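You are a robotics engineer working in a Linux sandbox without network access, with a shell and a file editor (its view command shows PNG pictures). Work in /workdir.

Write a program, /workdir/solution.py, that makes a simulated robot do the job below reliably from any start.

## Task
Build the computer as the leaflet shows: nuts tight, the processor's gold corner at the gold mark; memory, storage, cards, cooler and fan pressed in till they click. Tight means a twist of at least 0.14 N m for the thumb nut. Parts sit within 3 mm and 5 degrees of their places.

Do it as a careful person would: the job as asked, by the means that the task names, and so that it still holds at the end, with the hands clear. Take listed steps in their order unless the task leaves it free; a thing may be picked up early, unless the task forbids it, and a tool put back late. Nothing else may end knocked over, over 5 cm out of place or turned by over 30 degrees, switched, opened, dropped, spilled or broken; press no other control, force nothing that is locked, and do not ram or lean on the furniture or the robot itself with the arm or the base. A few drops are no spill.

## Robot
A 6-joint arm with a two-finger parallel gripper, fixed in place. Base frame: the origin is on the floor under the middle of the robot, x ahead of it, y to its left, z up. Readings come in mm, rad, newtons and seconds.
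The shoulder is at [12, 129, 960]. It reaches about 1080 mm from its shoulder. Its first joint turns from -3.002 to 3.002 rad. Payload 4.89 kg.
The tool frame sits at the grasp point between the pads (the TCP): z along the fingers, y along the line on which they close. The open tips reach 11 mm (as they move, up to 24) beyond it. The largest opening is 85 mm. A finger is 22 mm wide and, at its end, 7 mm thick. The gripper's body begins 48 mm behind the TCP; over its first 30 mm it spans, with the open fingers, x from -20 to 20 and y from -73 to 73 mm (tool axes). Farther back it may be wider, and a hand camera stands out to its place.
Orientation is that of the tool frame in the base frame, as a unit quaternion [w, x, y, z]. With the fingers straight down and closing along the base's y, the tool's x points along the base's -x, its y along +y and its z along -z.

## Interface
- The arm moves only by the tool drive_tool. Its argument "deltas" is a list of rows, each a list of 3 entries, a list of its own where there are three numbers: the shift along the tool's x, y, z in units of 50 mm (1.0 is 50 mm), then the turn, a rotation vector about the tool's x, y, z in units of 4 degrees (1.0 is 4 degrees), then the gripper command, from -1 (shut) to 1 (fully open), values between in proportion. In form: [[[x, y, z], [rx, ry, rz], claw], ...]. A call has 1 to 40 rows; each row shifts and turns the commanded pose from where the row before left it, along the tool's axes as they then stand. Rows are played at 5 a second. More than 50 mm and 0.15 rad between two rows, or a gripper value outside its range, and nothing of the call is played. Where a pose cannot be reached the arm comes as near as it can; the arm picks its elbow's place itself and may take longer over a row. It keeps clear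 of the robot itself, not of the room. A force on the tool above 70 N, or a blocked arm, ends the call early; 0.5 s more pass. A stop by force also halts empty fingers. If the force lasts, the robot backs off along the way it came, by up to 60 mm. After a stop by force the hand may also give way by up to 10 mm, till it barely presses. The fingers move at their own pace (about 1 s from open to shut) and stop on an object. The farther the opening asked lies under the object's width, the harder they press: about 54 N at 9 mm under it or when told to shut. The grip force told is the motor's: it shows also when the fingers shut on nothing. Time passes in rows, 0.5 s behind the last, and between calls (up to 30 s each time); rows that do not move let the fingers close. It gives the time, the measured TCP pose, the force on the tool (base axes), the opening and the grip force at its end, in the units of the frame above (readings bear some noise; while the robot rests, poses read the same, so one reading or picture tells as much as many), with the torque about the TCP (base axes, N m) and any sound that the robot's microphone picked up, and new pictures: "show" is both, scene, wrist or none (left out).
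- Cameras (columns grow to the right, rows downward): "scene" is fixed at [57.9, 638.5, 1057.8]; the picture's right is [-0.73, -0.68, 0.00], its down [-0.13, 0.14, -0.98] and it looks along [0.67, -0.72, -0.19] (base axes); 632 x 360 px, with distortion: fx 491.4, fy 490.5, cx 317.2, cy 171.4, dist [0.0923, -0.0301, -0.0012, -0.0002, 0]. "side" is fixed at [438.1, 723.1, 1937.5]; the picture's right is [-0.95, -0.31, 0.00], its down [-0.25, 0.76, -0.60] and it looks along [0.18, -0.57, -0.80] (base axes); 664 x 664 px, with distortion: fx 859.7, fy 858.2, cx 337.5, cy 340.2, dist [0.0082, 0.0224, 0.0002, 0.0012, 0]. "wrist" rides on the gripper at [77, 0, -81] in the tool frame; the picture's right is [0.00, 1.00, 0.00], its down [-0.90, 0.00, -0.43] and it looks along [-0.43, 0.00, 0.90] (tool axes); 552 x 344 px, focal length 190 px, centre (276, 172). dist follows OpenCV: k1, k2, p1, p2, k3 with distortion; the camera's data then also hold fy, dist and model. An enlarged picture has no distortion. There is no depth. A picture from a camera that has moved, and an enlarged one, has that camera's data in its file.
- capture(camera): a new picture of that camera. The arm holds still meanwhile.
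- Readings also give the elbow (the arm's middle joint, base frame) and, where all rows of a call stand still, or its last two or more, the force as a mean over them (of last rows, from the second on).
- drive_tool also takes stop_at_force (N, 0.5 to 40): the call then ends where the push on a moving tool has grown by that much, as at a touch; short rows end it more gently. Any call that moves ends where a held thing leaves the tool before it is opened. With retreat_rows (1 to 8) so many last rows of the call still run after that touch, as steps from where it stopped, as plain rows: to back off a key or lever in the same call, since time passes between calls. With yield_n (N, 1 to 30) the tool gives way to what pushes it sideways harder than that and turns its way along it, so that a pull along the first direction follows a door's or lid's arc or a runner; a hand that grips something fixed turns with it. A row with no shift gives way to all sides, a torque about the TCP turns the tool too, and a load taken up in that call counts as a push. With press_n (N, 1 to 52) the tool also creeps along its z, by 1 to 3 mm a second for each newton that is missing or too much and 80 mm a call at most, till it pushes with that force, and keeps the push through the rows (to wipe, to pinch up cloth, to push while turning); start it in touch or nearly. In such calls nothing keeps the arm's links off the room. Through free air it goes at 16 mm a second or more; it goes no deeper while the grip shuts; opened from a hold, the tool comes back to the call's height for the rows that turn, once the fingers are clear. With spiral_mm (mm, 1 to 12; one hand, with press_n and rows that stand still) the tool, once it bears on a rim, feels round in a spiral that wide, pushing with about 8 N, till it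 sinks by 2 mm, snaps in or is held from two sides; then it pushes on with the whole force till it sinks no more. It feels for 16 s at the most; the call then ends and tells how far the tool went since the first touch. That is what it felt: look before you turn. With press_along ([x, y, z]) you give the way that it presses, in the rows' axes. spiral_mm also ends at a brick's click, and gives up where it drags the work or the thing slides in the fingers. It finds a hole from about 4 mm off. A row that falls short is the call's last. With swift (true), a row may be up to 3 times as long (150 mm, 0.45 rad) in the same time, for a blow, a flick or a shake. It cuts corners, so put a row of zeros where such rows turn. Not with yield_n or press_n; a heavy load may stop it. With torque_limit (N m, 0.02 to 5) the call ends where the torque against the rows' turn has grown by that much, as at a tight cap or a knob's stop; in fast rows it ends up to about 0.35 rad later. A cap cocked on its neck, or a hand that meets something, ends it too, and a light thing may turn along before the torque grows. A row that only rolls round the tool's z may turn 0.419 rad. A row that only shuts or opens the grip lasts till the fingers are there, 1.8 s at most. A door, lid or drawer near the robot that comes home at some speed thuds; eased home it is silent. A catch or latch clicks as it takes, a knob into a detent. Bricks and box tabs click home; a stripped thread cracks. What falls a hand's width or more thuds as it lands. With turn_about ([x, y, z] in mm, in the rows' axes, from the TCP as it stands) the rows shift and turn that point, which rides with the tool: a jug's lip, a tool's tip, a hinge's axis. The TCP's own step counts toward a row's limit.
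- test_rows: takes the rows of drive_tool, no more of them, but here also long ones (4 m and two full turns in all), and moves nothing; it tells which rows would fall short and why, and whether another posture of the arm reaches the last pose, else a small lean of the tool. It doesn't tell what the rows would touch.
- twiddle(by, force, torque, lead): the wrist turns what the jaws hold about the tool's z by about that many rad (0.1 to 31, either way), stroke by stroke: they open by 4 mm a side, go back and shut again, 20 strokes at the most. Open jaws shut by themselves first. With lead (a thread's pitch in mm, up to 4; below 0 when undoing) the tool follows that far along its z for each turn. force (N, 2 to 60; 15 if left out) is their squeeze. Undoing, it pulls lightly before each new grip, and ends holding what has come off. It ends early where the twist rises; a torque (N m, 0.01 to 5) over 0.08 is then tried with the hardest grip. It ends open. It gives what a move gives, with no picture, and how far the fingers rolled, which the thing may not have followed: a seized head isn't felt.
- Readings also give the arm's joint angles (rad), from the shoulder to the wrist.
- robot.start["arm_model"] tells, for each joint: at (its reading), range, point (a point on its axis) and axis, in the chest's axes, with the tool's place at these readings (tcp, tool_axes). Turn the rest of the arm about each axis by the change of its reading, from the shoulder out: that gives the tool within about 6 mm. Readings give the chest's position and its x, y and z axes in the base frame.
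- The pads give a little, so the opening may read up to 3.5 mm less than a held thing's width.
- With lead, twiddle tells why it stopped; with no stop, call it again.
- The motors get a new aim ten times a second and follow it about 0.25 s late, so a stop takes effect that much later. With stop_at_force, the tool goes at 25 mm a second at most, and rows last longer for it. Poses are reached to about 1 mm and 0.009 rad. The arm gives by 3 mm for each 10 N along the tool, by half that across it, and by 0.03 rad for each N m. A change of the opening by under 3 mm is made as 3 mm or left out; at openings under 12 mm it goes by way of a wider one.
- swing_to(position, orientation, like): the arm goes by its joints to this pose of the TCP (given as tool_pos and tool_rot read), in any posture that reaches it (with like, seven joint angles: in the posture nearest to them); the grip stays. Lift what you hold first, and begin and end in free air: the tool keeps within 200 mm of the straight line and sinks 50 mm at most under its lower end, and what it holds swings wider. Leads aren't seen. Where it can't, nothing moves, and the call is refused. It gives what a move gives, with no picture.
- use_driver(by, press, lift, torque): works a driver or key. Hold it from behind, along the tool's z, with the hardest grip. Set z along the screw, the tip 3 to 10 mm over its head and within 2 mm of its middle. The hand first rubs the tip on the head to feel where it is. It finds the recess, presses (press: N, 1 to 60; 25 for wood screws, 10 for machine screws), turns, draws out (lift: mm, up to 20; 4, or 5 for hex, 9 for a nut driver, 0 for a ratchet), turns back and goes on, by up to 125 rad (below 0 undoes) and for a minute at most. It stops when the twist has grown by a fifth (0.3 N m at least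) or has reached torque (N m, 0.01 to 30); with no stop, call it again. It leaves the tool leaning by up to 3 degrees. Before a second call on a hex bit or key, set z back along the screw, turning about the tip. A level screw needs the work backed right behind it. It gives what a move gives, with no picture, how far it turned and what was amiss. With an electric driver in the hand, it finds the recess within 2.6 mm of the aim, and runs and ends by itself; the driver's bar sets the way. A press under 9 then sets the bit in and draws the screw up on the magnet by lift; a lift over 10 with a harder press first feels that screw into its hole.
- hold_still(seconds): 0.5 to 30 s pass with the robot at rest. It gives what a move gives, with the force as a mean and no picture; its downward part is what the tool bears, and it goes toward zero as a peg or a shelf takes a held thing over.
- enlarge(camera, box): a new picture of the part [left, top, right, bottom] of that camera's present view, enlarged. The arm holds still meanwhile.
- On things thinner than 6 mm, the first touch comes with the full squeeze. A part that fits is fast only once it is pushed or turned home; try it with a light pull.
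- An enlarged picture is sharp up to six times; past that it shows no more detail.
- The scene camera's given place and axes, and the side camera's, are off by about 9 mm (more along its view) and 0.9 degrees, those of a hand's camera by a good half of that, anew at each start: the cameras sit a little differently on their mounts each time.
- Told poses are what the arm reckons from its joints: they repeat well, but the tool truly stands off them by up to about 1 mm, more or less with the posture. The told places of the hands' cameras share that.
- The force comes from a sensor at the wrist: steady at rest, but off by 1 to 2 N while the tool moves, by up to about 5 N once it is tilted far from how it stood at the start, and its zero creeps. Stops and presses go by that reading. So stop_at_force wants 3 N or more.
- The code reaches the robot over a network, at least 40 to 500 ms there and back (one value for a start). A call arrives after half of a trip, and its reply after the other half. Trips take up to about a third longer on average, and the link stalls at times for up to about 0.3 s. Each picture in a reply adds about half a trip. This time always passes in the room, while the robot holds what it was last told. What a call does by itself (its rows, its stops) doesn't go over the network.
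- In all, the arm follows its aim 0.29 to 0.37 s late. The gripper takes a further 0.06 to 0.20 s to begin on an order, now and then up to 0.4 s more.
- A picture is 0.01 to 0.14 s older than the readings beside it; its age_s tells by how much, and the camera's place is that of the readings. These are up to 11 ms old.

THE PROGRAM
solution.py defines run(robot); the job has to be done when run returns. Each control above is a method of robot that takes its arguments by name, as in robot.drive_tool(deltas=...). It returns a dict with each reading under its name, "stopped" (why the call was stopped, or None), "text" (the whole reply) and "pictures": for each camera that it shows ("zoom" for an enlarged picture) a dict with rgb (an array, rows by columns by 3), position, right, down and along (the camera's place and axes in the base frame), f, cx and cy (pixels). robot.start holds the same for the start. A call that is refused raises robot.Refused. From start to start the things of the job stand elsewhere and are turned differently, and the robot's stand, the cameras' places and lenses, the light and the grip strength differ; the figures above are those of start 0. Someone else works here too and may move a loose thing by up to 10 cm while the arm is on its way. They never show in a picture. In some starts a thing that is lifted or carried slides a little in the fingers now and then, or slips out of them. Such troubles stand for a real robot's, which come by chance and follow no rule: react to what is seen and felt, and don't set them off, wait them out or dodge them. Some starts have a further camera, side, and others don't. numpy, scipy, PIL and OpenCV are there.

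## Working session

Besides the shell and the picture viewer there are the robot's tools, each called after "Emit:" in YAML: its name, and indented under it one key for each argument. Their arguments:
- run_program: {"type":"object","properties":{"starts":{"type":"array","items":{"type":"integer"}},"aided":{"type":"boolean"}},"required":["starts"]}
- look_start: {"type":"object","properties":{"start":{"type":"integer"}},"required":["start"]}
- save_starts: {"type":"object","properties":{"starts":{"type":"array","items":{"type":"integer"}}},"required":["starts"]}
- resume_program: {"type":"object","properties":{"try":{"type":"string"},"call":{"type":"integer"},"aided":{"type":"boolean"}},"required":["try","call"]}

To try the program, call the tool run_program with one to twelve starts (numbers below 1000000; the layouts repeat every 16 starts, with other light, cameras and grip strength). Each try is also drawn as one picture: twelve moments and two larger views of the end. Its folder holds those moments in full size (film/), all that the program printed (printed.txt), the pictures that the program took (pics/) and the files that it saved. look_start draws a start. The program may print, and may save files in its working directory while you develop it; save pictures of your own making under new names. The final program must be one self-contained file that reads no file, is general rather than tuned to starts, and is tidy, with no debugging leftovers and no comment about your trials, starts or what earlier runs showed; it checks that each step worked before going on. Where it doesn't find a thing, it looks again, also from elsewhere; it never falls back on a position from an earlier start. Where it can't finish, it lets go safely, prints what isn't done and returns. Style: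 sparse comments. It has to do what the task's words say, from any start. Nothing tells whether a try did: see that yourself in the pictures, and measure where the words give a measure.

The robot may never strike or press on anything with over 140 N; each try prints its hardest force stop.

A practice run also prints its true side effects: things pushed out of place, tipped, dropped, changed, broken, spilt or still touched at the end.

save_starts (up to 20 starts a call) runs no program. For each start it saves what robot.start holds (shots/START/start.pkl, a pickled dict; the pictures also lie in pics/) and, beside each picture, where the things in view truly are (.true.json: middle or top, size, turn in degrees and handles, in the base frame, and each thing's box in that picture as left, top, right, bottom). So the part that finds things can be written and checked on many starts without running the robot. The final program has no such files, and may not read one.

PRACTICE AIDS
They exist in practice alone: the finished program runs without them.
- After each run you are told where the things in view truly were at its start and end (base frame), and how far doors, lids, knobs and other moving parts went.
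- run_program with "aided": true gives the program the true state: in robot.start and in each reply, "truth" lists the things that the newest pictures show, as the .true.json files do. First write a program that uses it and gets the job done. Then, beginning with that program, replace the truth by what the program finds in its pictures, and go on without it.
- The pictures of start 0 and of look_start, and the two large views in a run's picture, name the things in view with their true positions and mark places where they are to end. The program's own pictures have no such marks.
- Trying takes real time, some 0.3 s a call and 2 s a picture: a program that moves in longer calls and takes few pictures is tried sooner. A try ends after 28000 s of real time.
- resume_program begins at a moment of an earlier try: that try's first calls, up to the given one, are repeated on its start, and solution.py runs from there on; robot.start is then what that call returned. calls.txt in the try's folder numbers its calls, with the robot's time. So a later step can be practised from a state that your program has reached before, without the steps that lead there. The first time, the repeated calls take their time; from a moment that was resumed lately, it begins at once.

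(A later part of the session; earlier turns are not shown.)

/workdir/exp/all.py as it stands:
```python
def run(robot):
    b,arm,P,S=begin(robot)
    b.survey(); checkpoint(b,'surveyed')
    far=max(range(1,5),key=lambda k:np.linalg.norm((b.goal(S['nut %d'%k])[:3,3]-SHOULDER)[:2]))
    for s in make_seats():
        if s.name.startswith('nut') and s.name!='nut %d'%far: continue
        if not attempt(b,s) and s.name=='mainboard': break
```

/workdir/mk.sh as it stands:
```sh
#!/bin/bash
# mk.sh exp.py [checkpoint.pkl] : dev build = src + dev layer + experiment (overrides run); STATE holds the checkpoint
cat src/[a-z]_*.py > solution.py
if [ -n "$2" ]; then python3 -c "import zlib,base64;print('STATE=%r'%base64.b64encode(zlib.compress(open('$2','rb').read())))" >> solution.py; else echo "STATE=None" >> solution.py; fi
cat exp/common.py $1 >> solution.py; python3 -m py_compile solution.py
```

```bash
cd /workdir; cat src/c_parts.py src/e_bench.py
```

```text
# ---------------------------------------------------------------- the parts

STUDS = [(-99, -94), (99, -94), (99, 94), (-99, 94)]
TRAY_HEIGHT, STUD_TOP, SPACER_HEIGHT, BOARD_TOP, PAD_HEIGHT = 10.0, 27.5, 14.0, 1.6, 12.0
BAY, DRIVE_SLOT = (152.5, 0), (207.6, 0)
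SOCKET, STORAGE_FRAME, LONG_SLOT, SHORT_SLOT = (-20, 35), (-25, -31.2), (-29.8, -56.3), (-39.9, -97.3)
MEMORY_SLOTS = [(50.3, 25.8), (75.3, 25.8)]


def tray_shape():
    s = Shape(3).rect(-117.5, 226.6, -113, 113, 0).solid(-117.5, 226.6, -113, 113, -TRAY_HEIGHT, 0)
    for x, y in STUDS:
        s.rod(x, y, 1, STUD_TOP - 2, 2.4).solid(x - 2, x + 2, y - 2, y + 2, 0, STUD_TOP)
    s.paint(PALE, (-80, 0, 80), (-90, 0, 90), 0).paint(DARK, (202.3, 213), (-40, -15, 15, 40), 18)
    return s.walls(*BAY, 20.7, 75.6, 2.9, 0, 16).walls(*DRIVE_SLOT, 4.1, 50.6, 2.5, 0, 18)


def rack_shape():
    s = Shape(3).rect(-95, 95, -85, 85, 0).solid(-95, 95, -85, 85, -3, 0)
    return s.paint(BLUE, (-85, -40, 0, 40, 85), (-80, -48, -5, 40), 0)


def leaflet_shape():
    s = Shape(6).rect(-210, 210, 0, 310, 0).solid(-215, 215, -2, 325, -6, 0)
    return s.paint(PALE, (-206, 206), (20, 60, 120), 0).paint(PALE, np.linspace(-200, 200, 7), 4, 0)


def board_shape():
    s = Shape().rect(-110, 110, -105, 105, BOARD_TOP).solid(-110, 110, -105, 105, 0, BOARD_TOP)
    for x, y in STUDS:
        s.circle((x, y, BOARD_TOP), 3.1)
    s.box(-109.1, -85.3, -44.7, 54.3, BOARD_TOP, 30.7).box(94.3, 105.4, -30, 30, BOARD_TOP, 15.1)
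    s.box(36.3, 66, -92.3, -82.3, BOARD_TOP, 9)
    x, y = SOCKET
    s.box(x - 22.6, x + 22.6, y - 26.9, y + 26.9, BOARD_TOP, 4.2).rect(x - 17.1, x + 17.1, y - 20.6, y + 20.6, 4.7)
    s.rect(x - 5, x + 5, y - 6.1, y + 6.1, 4.7)
    for side in (-1, 1):
        s.box(*sorted((x + 19.3 * side, x + 22 * side)), y - 25.7, y + 25.7, 4.2, 6.6, foot=False)
        for end in (y - 25.7, y + 23):
            s.box(*sorted((x + 11.3 * side, x + 19.3 * side)), end, end + 2.7, 4.2, 6.6, foot=False)
        post = x + 34 * side
        s.drum(post, y, BOARD_TOP, 15, 4.9).rod(post, y, 15, 24, 2.5).solid(post - 2, post + 2, y - 2, y + 2, 15, 26)
    for k in range(8):
        s.circle((-74, 72 - 11 * k, 9.1), 2.9).solid(-76.3, -71.7, 69.7 - 11 * k, 74.3 - 11 * k, BOARD_TOP, 9.1)
    s.walls(*STORAGE_FRAME, 40.5, 11.5, 2, BOARD_TOP, 4)
    s.walls(*LONG_SLOT, 42.5, 1.3, 2.5, BOARD_TOP, 7.8).walls(*SHORT_SLOT, 10.4, 1.2, 2.4, BOARD_TOP, 7.8)
    for slot in MEMORY_SLOTS:
        s.walls(*slot, 1.1, 64.3, 2.5, BOARD_TOP, 8.1)
    s.paint(GOLD, (x - 11, x + 11), (y - 14, y + 14), 4.7).paint(PALE, 100, (-20, 0, 20), 15.1)
    return s.paint(GREEN, (-70, 30, 90), (-75, -48, 100), BOARD_TOP)


def ring_shape(radius, foot, top, colour):
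    s = Shape(1).drum(0, 0, foot, top, radius).circle((0, 0, top), 2.9).solid(-4, 4, -4, 4, 0, top)
    face, side = 0.35 * (radius + 2.9), 0.71 * radius
    return s.paint(colour, (-face, face), (-face, face), top).paint(colour, (-side, side), (-side, side), (7, 11))


def processor_shape():
    s = Shape(1).box(-18.6, 18.6, -22.5, 22.5, 0, 1.2).box(-15.5, 15.5, -18.2, 18.2, 1.2, 4.2)
    return s.paint(GREEN, (-12, 0, 12), (-20.6, 20.6), 1.2).paint(GOLD, (-13.5, -12), (-16, -14.5), 4.2)


def pad_shape():
    return Shape(1.5).box(-28, 28, -30.2, 30.2, 0, 1.8).paint(BLUE, (-25, 25), (-27, 0, 27), 1.8)


def storage_shape():
    s = Shape(2.5).box(-39.9, 39.9, -10.9, 10.9, 0, 6).paint(COPPER, (-35, -12, 12, 35), (-6, -2, 2, 6), 14)
    for y in range(-10, 11, 4):
        s.box(-39.9, 39.9, y - 1, y + 1, 6, 14, foot=False)
    return s


def memory_shape():
    s = Shape(1.5).box(-66.3, 66.3, -2.8, 2.8, 7, 35.5).box(-50, 50, -3.1, 3.1, 29.5, 36)
    s.paint(PALE, (-40, -20, 20, 40), 0, 36).paint(BLUE, (-58, 58), 0, 35.5).paint(BLUE, (-40, 40), (-2.8, 2.8), 20)
    return s.box(-64, 64, -0.7, 0.7, 0, 7)


def cooler_shape():
    s = Shape().box(-20, 20, -22, 22, 0, 5.8).box(-42, 42, -9, 9, 5.8, 8.7).box(-20, 20, -41.4, 41.4, 31.3, 105)
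    s.box(20, 48.9, -43, 43, 26.8, 29.8).solid(-11, 11, -20, 20, 8.7, 31.3)
    for side in (-1, 1):
        s.circle((34 * side, 0, 5.8), 3.1).circle((34 * side, 0, 8.7), 3.1)
        s.box(20, 48.9, *sorted((40.5 * side, 43 * side)), 29.8, 64.3, foot=False)
        s.box(46.2, 48.9, *sorted((34.7 * side, 40.5 * side)), 29.8, 64.3, foot=False)
        s.circle((9, 28.5 * side, 105), 3).circle((-9, 28.5 * side, 105), 3)
    s.paint(COPPER, (-12, 0, 12), (-22, 22), 3).paint(COPPER, (-12, 12), (-14, 14), 0)
    s.paint(COPPER, (-9, 9), (-28.5, 28.5), 105)
    return s.paint(DARK, (27, 42), (-43, 43), (36, 58)).paint(DARK, 35, (-25, 0, 25), (26.8, 29.8))


def fan_shape():
    s = Shape().box(-12.5, 12.5, -39.7, 39.7, -39.7, 39.7)
    s.paint(BROWN, (-12.5, 12.5), (-14, 0, 14), (-14, 0, 14)).paint(PALE, (-12.5, 12.5), (-35, 35), (-35, 35))
    s.paint(PALE, 0, (-25, 25), (-39.7, 39.7)).paint(PALE, 0, (-39.7, 39.7), (-25, 25))
    return s.circle((-12.5, 0, 0), 37.7, Y, Z).circle((12.5, 0, 0), 37.7, Y, Z)


def graphics_shape():
    s = Shape(1.5).box(-50, 85, -0.8, 0.8, 8, 68).box(-44.5, 81.5, -15.5, -0.8, 10, 68).rect(-40, 78, -15.4, -3, 68.2)
    s.paint(COPPER, (-30, 0, 30, 70), -9, 68.2).paint(DARK, (-40, 18, 77), -15.5, (16, 58))
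    return s.box(-52, -50, -17.2, 1.5, 8, 77).box(-42, 42, -0.8, 0.8, 0, 8)


def network_shape():
    s = Shape(1).box(-35, 25, -0.8, 0.8, 8, 58).box(-20, 15, -3.8, -0.8, 25, 53)
    s.paint(RED, (-28, 20), (-0.8, 0.8), (20, 35, 50))
    return s.box(-37, -35, -5.8, 1.8, 8, 70).box(-10, 10, -0.8, 0.8, 0, 8)


def drive_shape():
    s = Shape(1.5).box(-49.8, 49.8, -3.5, 3.5, 0, 69.7)
    for y in (-3.5, 3.5):
        s.loop([(-35.3, y, 24.7), (35.3, y, 24.7), (35.3, y, 61.5), (-35.3, y, 61.5)])
    return s.paint(GOLD, (-25, 0, 25), (-3.5, 3.5), 57).paint(DARK, (-43, 43), (-3.5, 3.5), (30, 60))


def supply_shape():
    s = Shape().box(-19.7, 19.7, -74.8, 74.8, 0, 81.7).paint(DARK, (-12, 12), (-65, -22, 22, 65), 81.7)
    return s.paint(DARK, (-19.7, 19.7), (-65, 65), (15, 70)).paint(DARK, 0, (-74.8, 74.8), (15, 70))


UPRIGHT = np.eye(4)
COOLER_SIDES = [turn(Y, -0.045) @ turn(X, side * 90 * DEG) for side in (-1, 1)]
RACK_PLACES = {'memory stick 1': (0, -68, 0), 'memory stick 2': (0, -28, 0), 'network card': (-65, 18, 0),
               'graphics card': (-15, 73, 0), 'drive': (40, 18, 0)}


class Part:
    """A thing on the bench. Each rest is a way it may lie: its turn, the point whose colour (cue) gives it away,
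    and how far that point may be from the patch of colour. Fold is its symmetry about the vertical, 0 if round."""

    def __init__(self, name, shape, cue, area, rests, fold):
        self.name, self.shape, self.cue, self.area, self.rests, self.fold = name, shape, cue, area, rests, fold
        self.kind = name.rstrip(' 1234')
        self.T, self.fixed = None, False
        self.alike = [turn(Z, a) for a in np.linspace(0, 2 * np.pi, fold or 18, endpoint=False)]
        if name == 'fan':
            self.alike = [half @ turn(X, k * np.pi / 2) for half in self.alike for k in range(4)]


def make_parts():
    parts = [
        Part('tray', tray_shape(), BLACK, (1100, 6000), [(UPRIGHT, (*DRIVE_SLOT, 10), 12)], 1),
        Part('rack', rack_shape(), BLUE, (15000, 60000), [(UPRIGHT, (0, 0, 0), 40)], 1),
        Part('mainboard', board_shape(), GOLD, (700, 3000), [(UPRIGHT, (*SOCKET, 4.7), 6)], 1),
        Part('pad', pad_shape(), BLUE, (300, 8000), [(UPRIGHT, (0, 0, 2), 14)], 2),
        Part('processor', processor_shape(), GOLD, (15, 150), [(UPRIGHT, (-12.5, -15, 4.2), 5)], 1),
        Part('storage module', storage_shape(), COPPER, (900, 5000), [(UPRIGHT, (0, 0, 9), 14)], 2),
        Part('fan', fan_shape(), BROWN, (400, 8000),
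             [(turn(Y, 90 * DEG), (-10, 0, 0), 16), (UPRIGHT, (0, 0, 0), 24)], 2),
        Part('power supply', supply_shape(), BLACK, (3000, 45000), [(UPRIGHT, (0, 0, 50), 50)], 2),
        Part('memory stick 1', memory_shape(), BLUE, (2000, 8000), [], 2),
        Part('memory stick 2', memory_shape(), BLUE, (2000, 8000), [], 2),
        Part('network card', network_shape(), RED, (1500, 5000), [], 1),
        Part('graphics card', graphics_shape(), COPPER, (500, 5000), [], 1),
        Part('drive', drive_shape(), GOLD, (300, 2000), [], 2)]
    for k in range(1, 5):
        parts += [Part(f'nut {k}', ring_shape(10.4, 5.6, 14.8, RED), RED, (120, 1100), [(UPRIGHT, (0, 0, 9), 8)], 0),
                  Part(f'spacer {k}', ring_shape(6.4, 0, SPACER_HEIGHT, GOLD), GOLD, (40, 600),
                       [(UPRIGHT, (0, 0, 8), 6)], 0)]
    parts.append(Part('cooler', cooler_shape(), COPPER, (15, 4000),
                      [(side, (0, 0, 10), 22) for side in COOLER_SIDES]
                      + [(UPRIGHT, (9, 28.5, 105), 6), (UPRIGHT, (0, 0, 8), 22)], 1))
    return {part.name: part for part in parts}


class Seat:
    """Where a part belongs on its base. It meets its guides at depth above that, and is in them below inside."""

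    def __init__(self, name, base, T, depth, inside=2.0, clicks=False):
        self.name, self.base, self.T, self.depth, self.inside, self.clicks = name, base, T, depth, inside, clicks


def make_seats():
    """In the order of the leaflet."""
    across, board_level = 90 * DEG, SPACER_HEIGHT + BOARD_TOP
    seats = [Seat(f'spacer {k}', 'tray', shift(*stud), STUD_TOP, 3) for k, stud in enumerate(STUDS, 1)]
    seats.append(Seat('mainboard', 'tray', shift(z=SPACER_HEIGHT), STUD_TOP - SPACER_HEIGHT, 3))
    seats += [Seat(f'nut {k}', 'tray', shift(*stud, board_level), STUD_TOP - board_level, 8.5)
              for k, stud in enumerate(STUDS, 1)]
    seats.append(Seat('storage module', 'mainboard', shift(*STORAGE_FRAME, BOARD_TOP), 2.4, 1.5, True))
    seats.append(Seat('processor', 'mainboard', shift(*SOCKET, 4.6), 2.0, 1.3))
    seats += [Seat(f'memory stick {k}', 'mainboard', flat(*slot, BOARD_TOP, across), 8.6, 7, True)
              for k, slot in enumerate(MEMORY_SLOTS, 1)]
    return seats + [
        Seat('cooler', 'mainboard', shift(*SOCKET, 8.8), 13.4, 9, True),
        Seat('fan', 'cooler', shift(33.3, 0, 69.5), 34.5, 20, True),
        Seat('network card', 'mainboard', shift(*SHORT_SLOT, BOARD_TOP), 8.6, 7, True),
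        Seat('graphics card', 'mainboard', shift(*LONG_SLOT, BOARD_TOP), 8.6, 7, True),
        Seat('drive', 'tray', flat(*DRIVE_SLOT, 0, across), 18.0, 10, True),
        Seat('power supply', 'tray', shift(*BAY), 16.0, 3)]
# ---------------------------------------------------------------- what stands where

DESK_GUESS = 740.0
ROOM = (Shape().solid(-1500, 540, -265, 600, -100, -TRAY_HEIGHT).solid(535, 640, -900, 600, -100, 1500)
        .solid(-900, -470, 5, 95, -TRAY_HEIGHT, 35))
LEAFLET_LEAN = turn(X, 62 * DEG)


class Bench:
    """The parts with their poses, as far as they are known, and the search for them in pictures."""

    def __init__(self):
        self.parts = make_parts()
        self.tray, self.rack, self.board = (self.parts[name] for name in ('tray', 'rack', 'mainboard'))
        self.tray.fixed = self.rack.fixed = True
        self.scenery = []

    @property
    def desk(self):
        return DESK_GUESS if self.tray.T is None else self.tray.T[2, 3] - TRAY_HEIGHT

    def loose(self):
        return [part for part in self.parts.values() if not part.fixed]

    def others(self, *without):
        return self.scenery + [(p.shape, p.T) for p in self.parts.values() if p.T is not None and p not in without]

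    def obstacles(self, *without):
        room = [] if self.tray.T is None else [(ROOM, self.tray.T)]
        floor = Shape().solid(-2000, 2000, -2000, 2000, 0, self.desk - (0 if not room else 60))
        return np.concatenate([shape.boxes(T) for shape, T in self.others(*without) + room + [(floor, np.eye(4))]])

    def on_desk(self, point):
        if self.tray.T is None:
            return np.hypot(*point[:2]) < 1300
        x, y, _ = apply(inv(self.tray.T), point)
        return -620 < x < 540 and -300 < y < 330

    def free_places(self, part):
        """Poses in which the part could be stood on the desk, with costs, the nearest first."""
        if not part.rests or not part.fold:
            return
        corners = part.shape.corners(UPRIGHT)
        middle = (corners.min(0) + corners.max(0)) / 2
        standing = shift(-middle[0], -middle[1], -corners[:, 2].min())
        now = apply(part.T, middle)
        spots = apply(self.tray.T, [(x, y, -TRAY_HEIGHT) for x in range(-440, 500, 20) for y in range(-230, 120, 20)])
        options = [(np.linalg.norm((spot - now)[:2]) / 100 + abs(k) / 12, spot, k * 15 * DEG)
                   for spot in spots for k in range(-11, 13)]
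        others = np.concatenate([shape.boxes(T) for shape, T in self.others(part)])
        yaw, offered = yaw_of(part.T), []
        for cost, spot, turned in sorted(options, key=lambda option: option[0]):
            T = flat(*spot, yaw + turned) @ standing
            x, y, _ = apply(inv(self.tray.T) @ T, corners).T
            if x.min() < -460 or x.max() > 510 or y.min() < -255:
                continue
            if not any(gap(T, other)[0] < 50 and gap(T, other)[1] < 0.1 for other in offered):
                if clearance(part.shape.boxes(T), others, 10) >= 10:
                    offered.append(T)
                    yield T, cost
                    if len(offered) > 150:
                        return

    def guesses(self, part, views, level):
        """Rough poses and search frames, one for each rest and each unexplained patch of the part's colour."""
        grounds = self.tray, self.rack, self.board, self.parts['pad']
        standing, all_others = self.others(part, *grounds), self.others(part)
        for rest, anchor, span in part.rests:
            height = apply(rest, anchor)[2] - part.shape.corners(rest)[:, 2].min()
            tried = []
            for view in views:
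                for middle in view.blobs(part.cue, level + height, *part.area):
                    if not self.on_desk(middle) or any(np.linalg.norm(middle - other) < span for other in tried):
                        continue
                    behind = view.on_level(view.project(middle[None]), level)
                    if not view.blocked(middle[None], all_others)[0] and not view.blocked(behind, standing)[0]:
                        tried.append(middle)
                        yield shift(*middle), shift(*anchor) @ inv(rest), span

    def find(self, part, views, level=None, shape=None, near=None):
        """The best fit of the part anywhere in these views, or None."""
        shape, others = shape or part.shape, self.others(part)
        sectors = 8 // part.fold if part.fold else 1
        rough = []
        for place, frame, span in self.guesses(part, views, self.desk if level is None else level):
            if near is not None and np.linalg.norm((place[:3, 3] - near[0])[:2]) > near[1]:
                continue
            spans, grain = (span, span, 0, 0, 0, np.pi / 8 if part.fold else 0), np.clip(span / 4, 1.5, 5)
            fits = [Fit(shape, place @ turn(Z, k * np.pi / 4) @ inv(frame), views, PLANAR, others, frame)
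                    for k in range(sectors)]
            rough += [(fit.search(spans, grain), grain) for fit in fits]
        best, least = None, 0.45
        for fit, grain in sorted(rough, key=lambda pair: -pair[0].score)[:8]:
            fit.search((grain, grain, 0, 0, 0, 0.08 if part.fold else 0), 1.5).refine((2, 1, 0.5))
            quality = fit.quality()
            say('    cand', part.name, fit.T[:3, 3].round(), round(fit.score, 2), round(fit.support, 2), round(fit.colour_match(), 2), fit.seen, round(quality, 2))  # dev
            if quality > least:
                best, least = fit, quality
        return best

    def find_leaflet(self, views):
        self.scenery = []
        start = self.tray.T @ shift(60, 195, -TRAY_HEIGHT) @ LEAFLET_LEAN
        fit = Fit(leaflet_shape(), start, views, (50, 50, 1e-3, 0.05, 1e-6, 1), self.others(), inv(LEAFLET_LEAN))
        fit.search((140, 65, 0, 0, 0, 0.2), 7).refine((4, 2, 1))
        say('leaflet', as_six(inv(self.tray.T) @ fit.T @ inv(LEAFLET_LEAN)), fit.support, fit.colour_match())  # dev
        self.scenery = [(fit.shape, fit.T if fit.support > 0.5 else start @ fit.frame @ shift(y=-50) @ LEAFLET_LEAN)]

    def find_rack(self, views):
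        stocked = rack_shape()
        for name, place in RACK_PLACES.items():
            stocked.include(self.parts[name].shape, place)
        fit = self.find(self.rack, views, shape=stocked)
        if fit is not None:
            self.rack.T = fit.T
            for name, place in RACK_PLACES.items():
                self.parts[name].T = fit.T @ shift(*place)
        return fit

    def find_loose(self, views):
        """Looks for all that lies on the desk and has no known place."""
        pad = self.parts['pad']
        for part in self.loose():
            if part.T is None:
                fit = self.find_on_pad(views) if part.name == 'processor' and pad.T is not None else None
                fit = self.find_in_rack(part, views) if part.name in RACK_PLACES else fit
                fit = fit or self.find(part, views)
                if fit is not None:
                    part.T = fit.T
                say('found', part.name, None if fit is None else (as_six(fit.T), round(fit.quality(), 2)))  # dev

    def find_in_rack(self, part, views):
        if self.rack.T is None:
            return None
        T = self.rack.T @ shift(*RACK_PLACES[part.name])
        fit = Fit(part.shape, T, views, (30, 2, 1, 0.03, 1e-6, 0.02), self.others(part))
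        fit.search((30, 2, 0, 0, 0, 0), 1).refine()
        return fit if fit.quality() > 0.45 else None

    def find_on_pad(self, views):
        processor, pad = self.parts['processor'], self.parts['pad']
        fits = [Fit(processor.shape, pad.T @ flat(0, 0, PAD_HEIGHT, k * np.pi / 2), views, PLANAR, self.others(processor))
                .search((8, 8, 0, 0, 0, 0.3), 1.5).refine() for k in range(4)]
        best = max(fits, key=Fit.quality)
        return best if best.quality() > 0.45 else None
```

```bash
cd /workdir; cat src/f_grips.py; cat show.sh show2.sh; ./mk.sh exp/all.py && echo ok
```

```text
# ---------------------------------------------------------------- where to take hold

PAD_DEPTH = 10.0
TILTS = (0, 8, -8, 15, -15, 22, -22, 30, -30)
STEEP = TILTS + (38, -38, 45, -45, 52, -52, 60, -60, 68, -68)


class Grip:
    """The tool's pose in a part's frame, with the fingers' ends around a point."""

    def __init__(self, point, width, gape, yaw, tilt, cost):
        self.point, self.yaw, self.tilt, self.width, self.gape = point, yaw * DEG, tilt * DEG, width, gape
        self.pads = shift(z=tip_reach(width) - PAD_DEPTH)
        self.T = shift(*point) @ hand(self.yaw, self.tilt) @ inv(self.pads)
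        self.cost = cost + abs(tilt) / 15
        self.label = (point, yaw, tilt)  # dev

    def opening(self, angle=0.0):
        return min(FULL_OPEN, self.width + self.gape + 30 * abs(angle))


def grips(points, width, gape, yaws=(0,), tilts=TILTS, cost=0.0):
    """Grips at these points, of which the first is the best."""
    return [Grip(point, width, gape, yaw, tilt, cost + np.linalg.norm(np.subtract(point, points[0])) / 20)
            for point in points for yaw in yaws for tilt in tilts]


GRIPS = {
    'spacer': grips([(0, 0, 13)], 12.8, 12),
    'nut': grips([(0, 0, 13)], 20.8, 11),
    'mainboard': grips([(-97.2, y, 20) for y in (4, -12, 20)], 23.8, 9, (90, -90)),
    'processor': grips([(0, 0, PAD_DEPTH + 1.9)], 36.4, 4.4, (0, 180), TILTS[:3]),
    'storage module': grips([(x, 0, 14) for x in (0, 14, -14)], 21.8, 10) + grips([(0, 0, 14)], 79.8, 6, (90,), cost=4),
    'memory stick': grips([(x, 0, 30) for x in (0, 15, -15, 30, -30, 42, -42)], 6.2, 9, (0,), STEEP),
    'graphics card': grips([(x, -7.3, 59) for x in (5, -10, 20, -25, -36)], 16.3, 10, (0, 180), STEEP),
    'network card': grips([(x, -1.5, z) for z in (50, 44) for x in (0, -9, 6)], 4.6, 9, (0, 180), STEEP),
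    'drive': grips([(x, 0, 58) for x in (0, 15, -15, 30, -30)], 7, 10, (0,), STEEP),
    'power supply': grips([(0, y, 66) for y in (0, 12, -12)], 39.4, 12, (90,), STEEP),
    'cooler': grips([(0, y, 90) for y in (0, 12, -12, 24, -24)], 40, 12, (90, -90), STEEP),
    'fan': grips([(x, 0, 22) for x in (0, 2, -2)], 79.5, 6, (0,), STEEP)}


def strain(tool, width, rise, obstacles):
    """How awkward the pose is for the hand: near the end of its reach, or near other things."""
    spare, roll = np.inf, 0.0
    for T in (raised(tool, rise), tool, tool @ shift(z=-40)):
        found = posture(T)
        if found is None or found[1] < 4 or abs(found[0][5]) > 2.85:
            return np.inf
        spare, roll = min(spare, found[1]), max(roll, abs(found[0][5]))
    if clearance(robot_boxes(tool, width), obstacles, 1) < -0.5:
        return np.inf
    room = clearance(robot_boxes(raised(tool, 5), width), obstacles, 6)
    return 0.7 * (6 - room) + 0.1 * max(0, 15 - spare) + 0.2 * roll


class Stance:
    """A grip on a part at one of its like poses. Where the arm can't reach a true grip, the jaws may stand askew
    by a little; the part lines up with them as it is lifted."""

    def __init__(self, grip, T, askew=np.zeros(3)):
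        self.grip, self.T, self.askew, self.cost = grip, T, askew, np.inf
        self.opening = grip.opening(np.linalg.norm(askew))

    def tool(self):
        point = shift(*apply(self.T, self.grip.point))
        return point @ turn(self.askew) @ inv(point) @ self.T @ self.grip.T


class Planner:
    """Chooses the grip that serves best at both ends of a part's way."""

    def __init__(self, part, choices, obstacles):
        self.part, self.obstacles = part, obstacles
        own = part.shape.boxes(UPRIGHT)
        self.choices = [grip for grip in sorted(choices, key=lambda grip: grip.cost) if 0.5 < clearance(
            np.r_[hand_shape(round(grip.opening())).boxes(grip.T), CAMERA_BODY.boxes(grip.T)], own, 1)]

    def leeways(self, T, grip):
        """Turns by which the jaws may stand askew, with their costs."""
        axis, angles, rate = Z, range(2, 26, 2) if self.part.name in RACK_PLACES else (), 0.6
        if self.part.kind == 'mainboard':
            axis, angles, rate = (T @ turn(Z, grip.yaw))[:3, 0], (2, 4, 6, 8), 1.0
        return [(np.zeros(3), 0)] + [(axis * side * a * DEG, 1 + rate * a) for a in angles for side in (1, -1)]

    def taking(self, grip, T):
        best = Stance(grip, T)
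        for S in self.part.alike:
            for askew, extra in self.leeways(T @ S, grip):
                if extra < best.cost:
                    stance = Stance(grip, T @ S, askew)
                    stance.cost = extra + strain(stance.tool(), stance.opening, 20, self.obstacles)
                    best = min(best, stance, key=lambda stance: stance.cost)
        return best

    def placing(self, grip, T, rise):
        stances = [Stance(grip, T @ S) for S in self.part.alike]
        for stance in stances:
            stance.cost = strain(stance.tool(), min(stance.opening, grip.width + 5), rise, self.obstacles)
        return min(stances, key=lambda stance: stance.cost)

    def best(self, taking, placing, least=np.inf):
        """The cost and both stances of the best grip."""
        found = least, None, None
        for grip in self.choices:
            if grip.cost < found[0]:
                end = placing(grip)
                if grip.cost + end.cost < found[0]:
                    start = taking(grip)
                    if grip.cost + end.cost + start.cost < found[0]:
                        found = grip.cost + end.cost + start.cost, start, end
        return found

    def plan(self, goal, rise, stops):
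        """Stances for taking and placing, and whether they reach the goal or only a stop for a new grip."""
        taking = functools.cache(lambda grip: self.taking(grip, self.part.T))
        placing = functools.cache(lambda grip: self.placing(grip, goal, rise))
        least, start, end = self.best(taking, placing)
        direct, tried = True, 0
        for stop, extra in stops if least > 7 else ():
            if extra + 4 >= least or (tried > 12 and start is not None):
                break
            onward = self.best(lambda grip: self.taking(grip, stop), placing, least - extra - 4)
            if onward[1] is not None:
                tried += 1
                leg = self.best(taking, lambda grip: self.placing(grip, stop, 20), least - extra - 4 - onward[0])
                if leg[1] is not None:
                    least, start, end, direct = extra + 4 + onward[0] + leg[0], leg[1], leg[2], False
        say('PLAN', self.part.name, start and (start.grip.label, round(np.linalg.norm(start.askew) / DEG)), round(least, 1), direct, tried)  # dev
        if start is None:
            raise Failed(f'found no way to grip the {self.part.name}')
        return start, end, direct
#!/bin/bash
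# show.sh [run] : compact log
r=${1:-$(ls -d runs/* | tail -1)}
grep -v "^  view\|cand\|^route" $r/log.txt | sed 's/np.float64//g; s/array//g; s/  */ /g; s/\[ /[/g; s/stop_at_force/saf/' | cut -c1-${W:-200}
#!/bin/bash
# show2.sh run from to : only contact moves and fits
r=$1; ./show.sh $r | awk -v a=$2 -v b=$3 '{ if ($1 ~ /^#/) n=substr($1,2)+0; if (n>=a && n<=b) print }' | grep -v "^ #.*g [0-9]* *$\|^ #.*g 0 {'saf': 5} *$\|^twist\|checkpoint" | uniq | sed 's/ sig \[.*//; s/ at \[[^]]*\]//; s/the tool went since the first touch/went/; s/ n[0-9]* / /; s/.press_n.: /P/; s/.spiral_mm.: /S/'
ok
```

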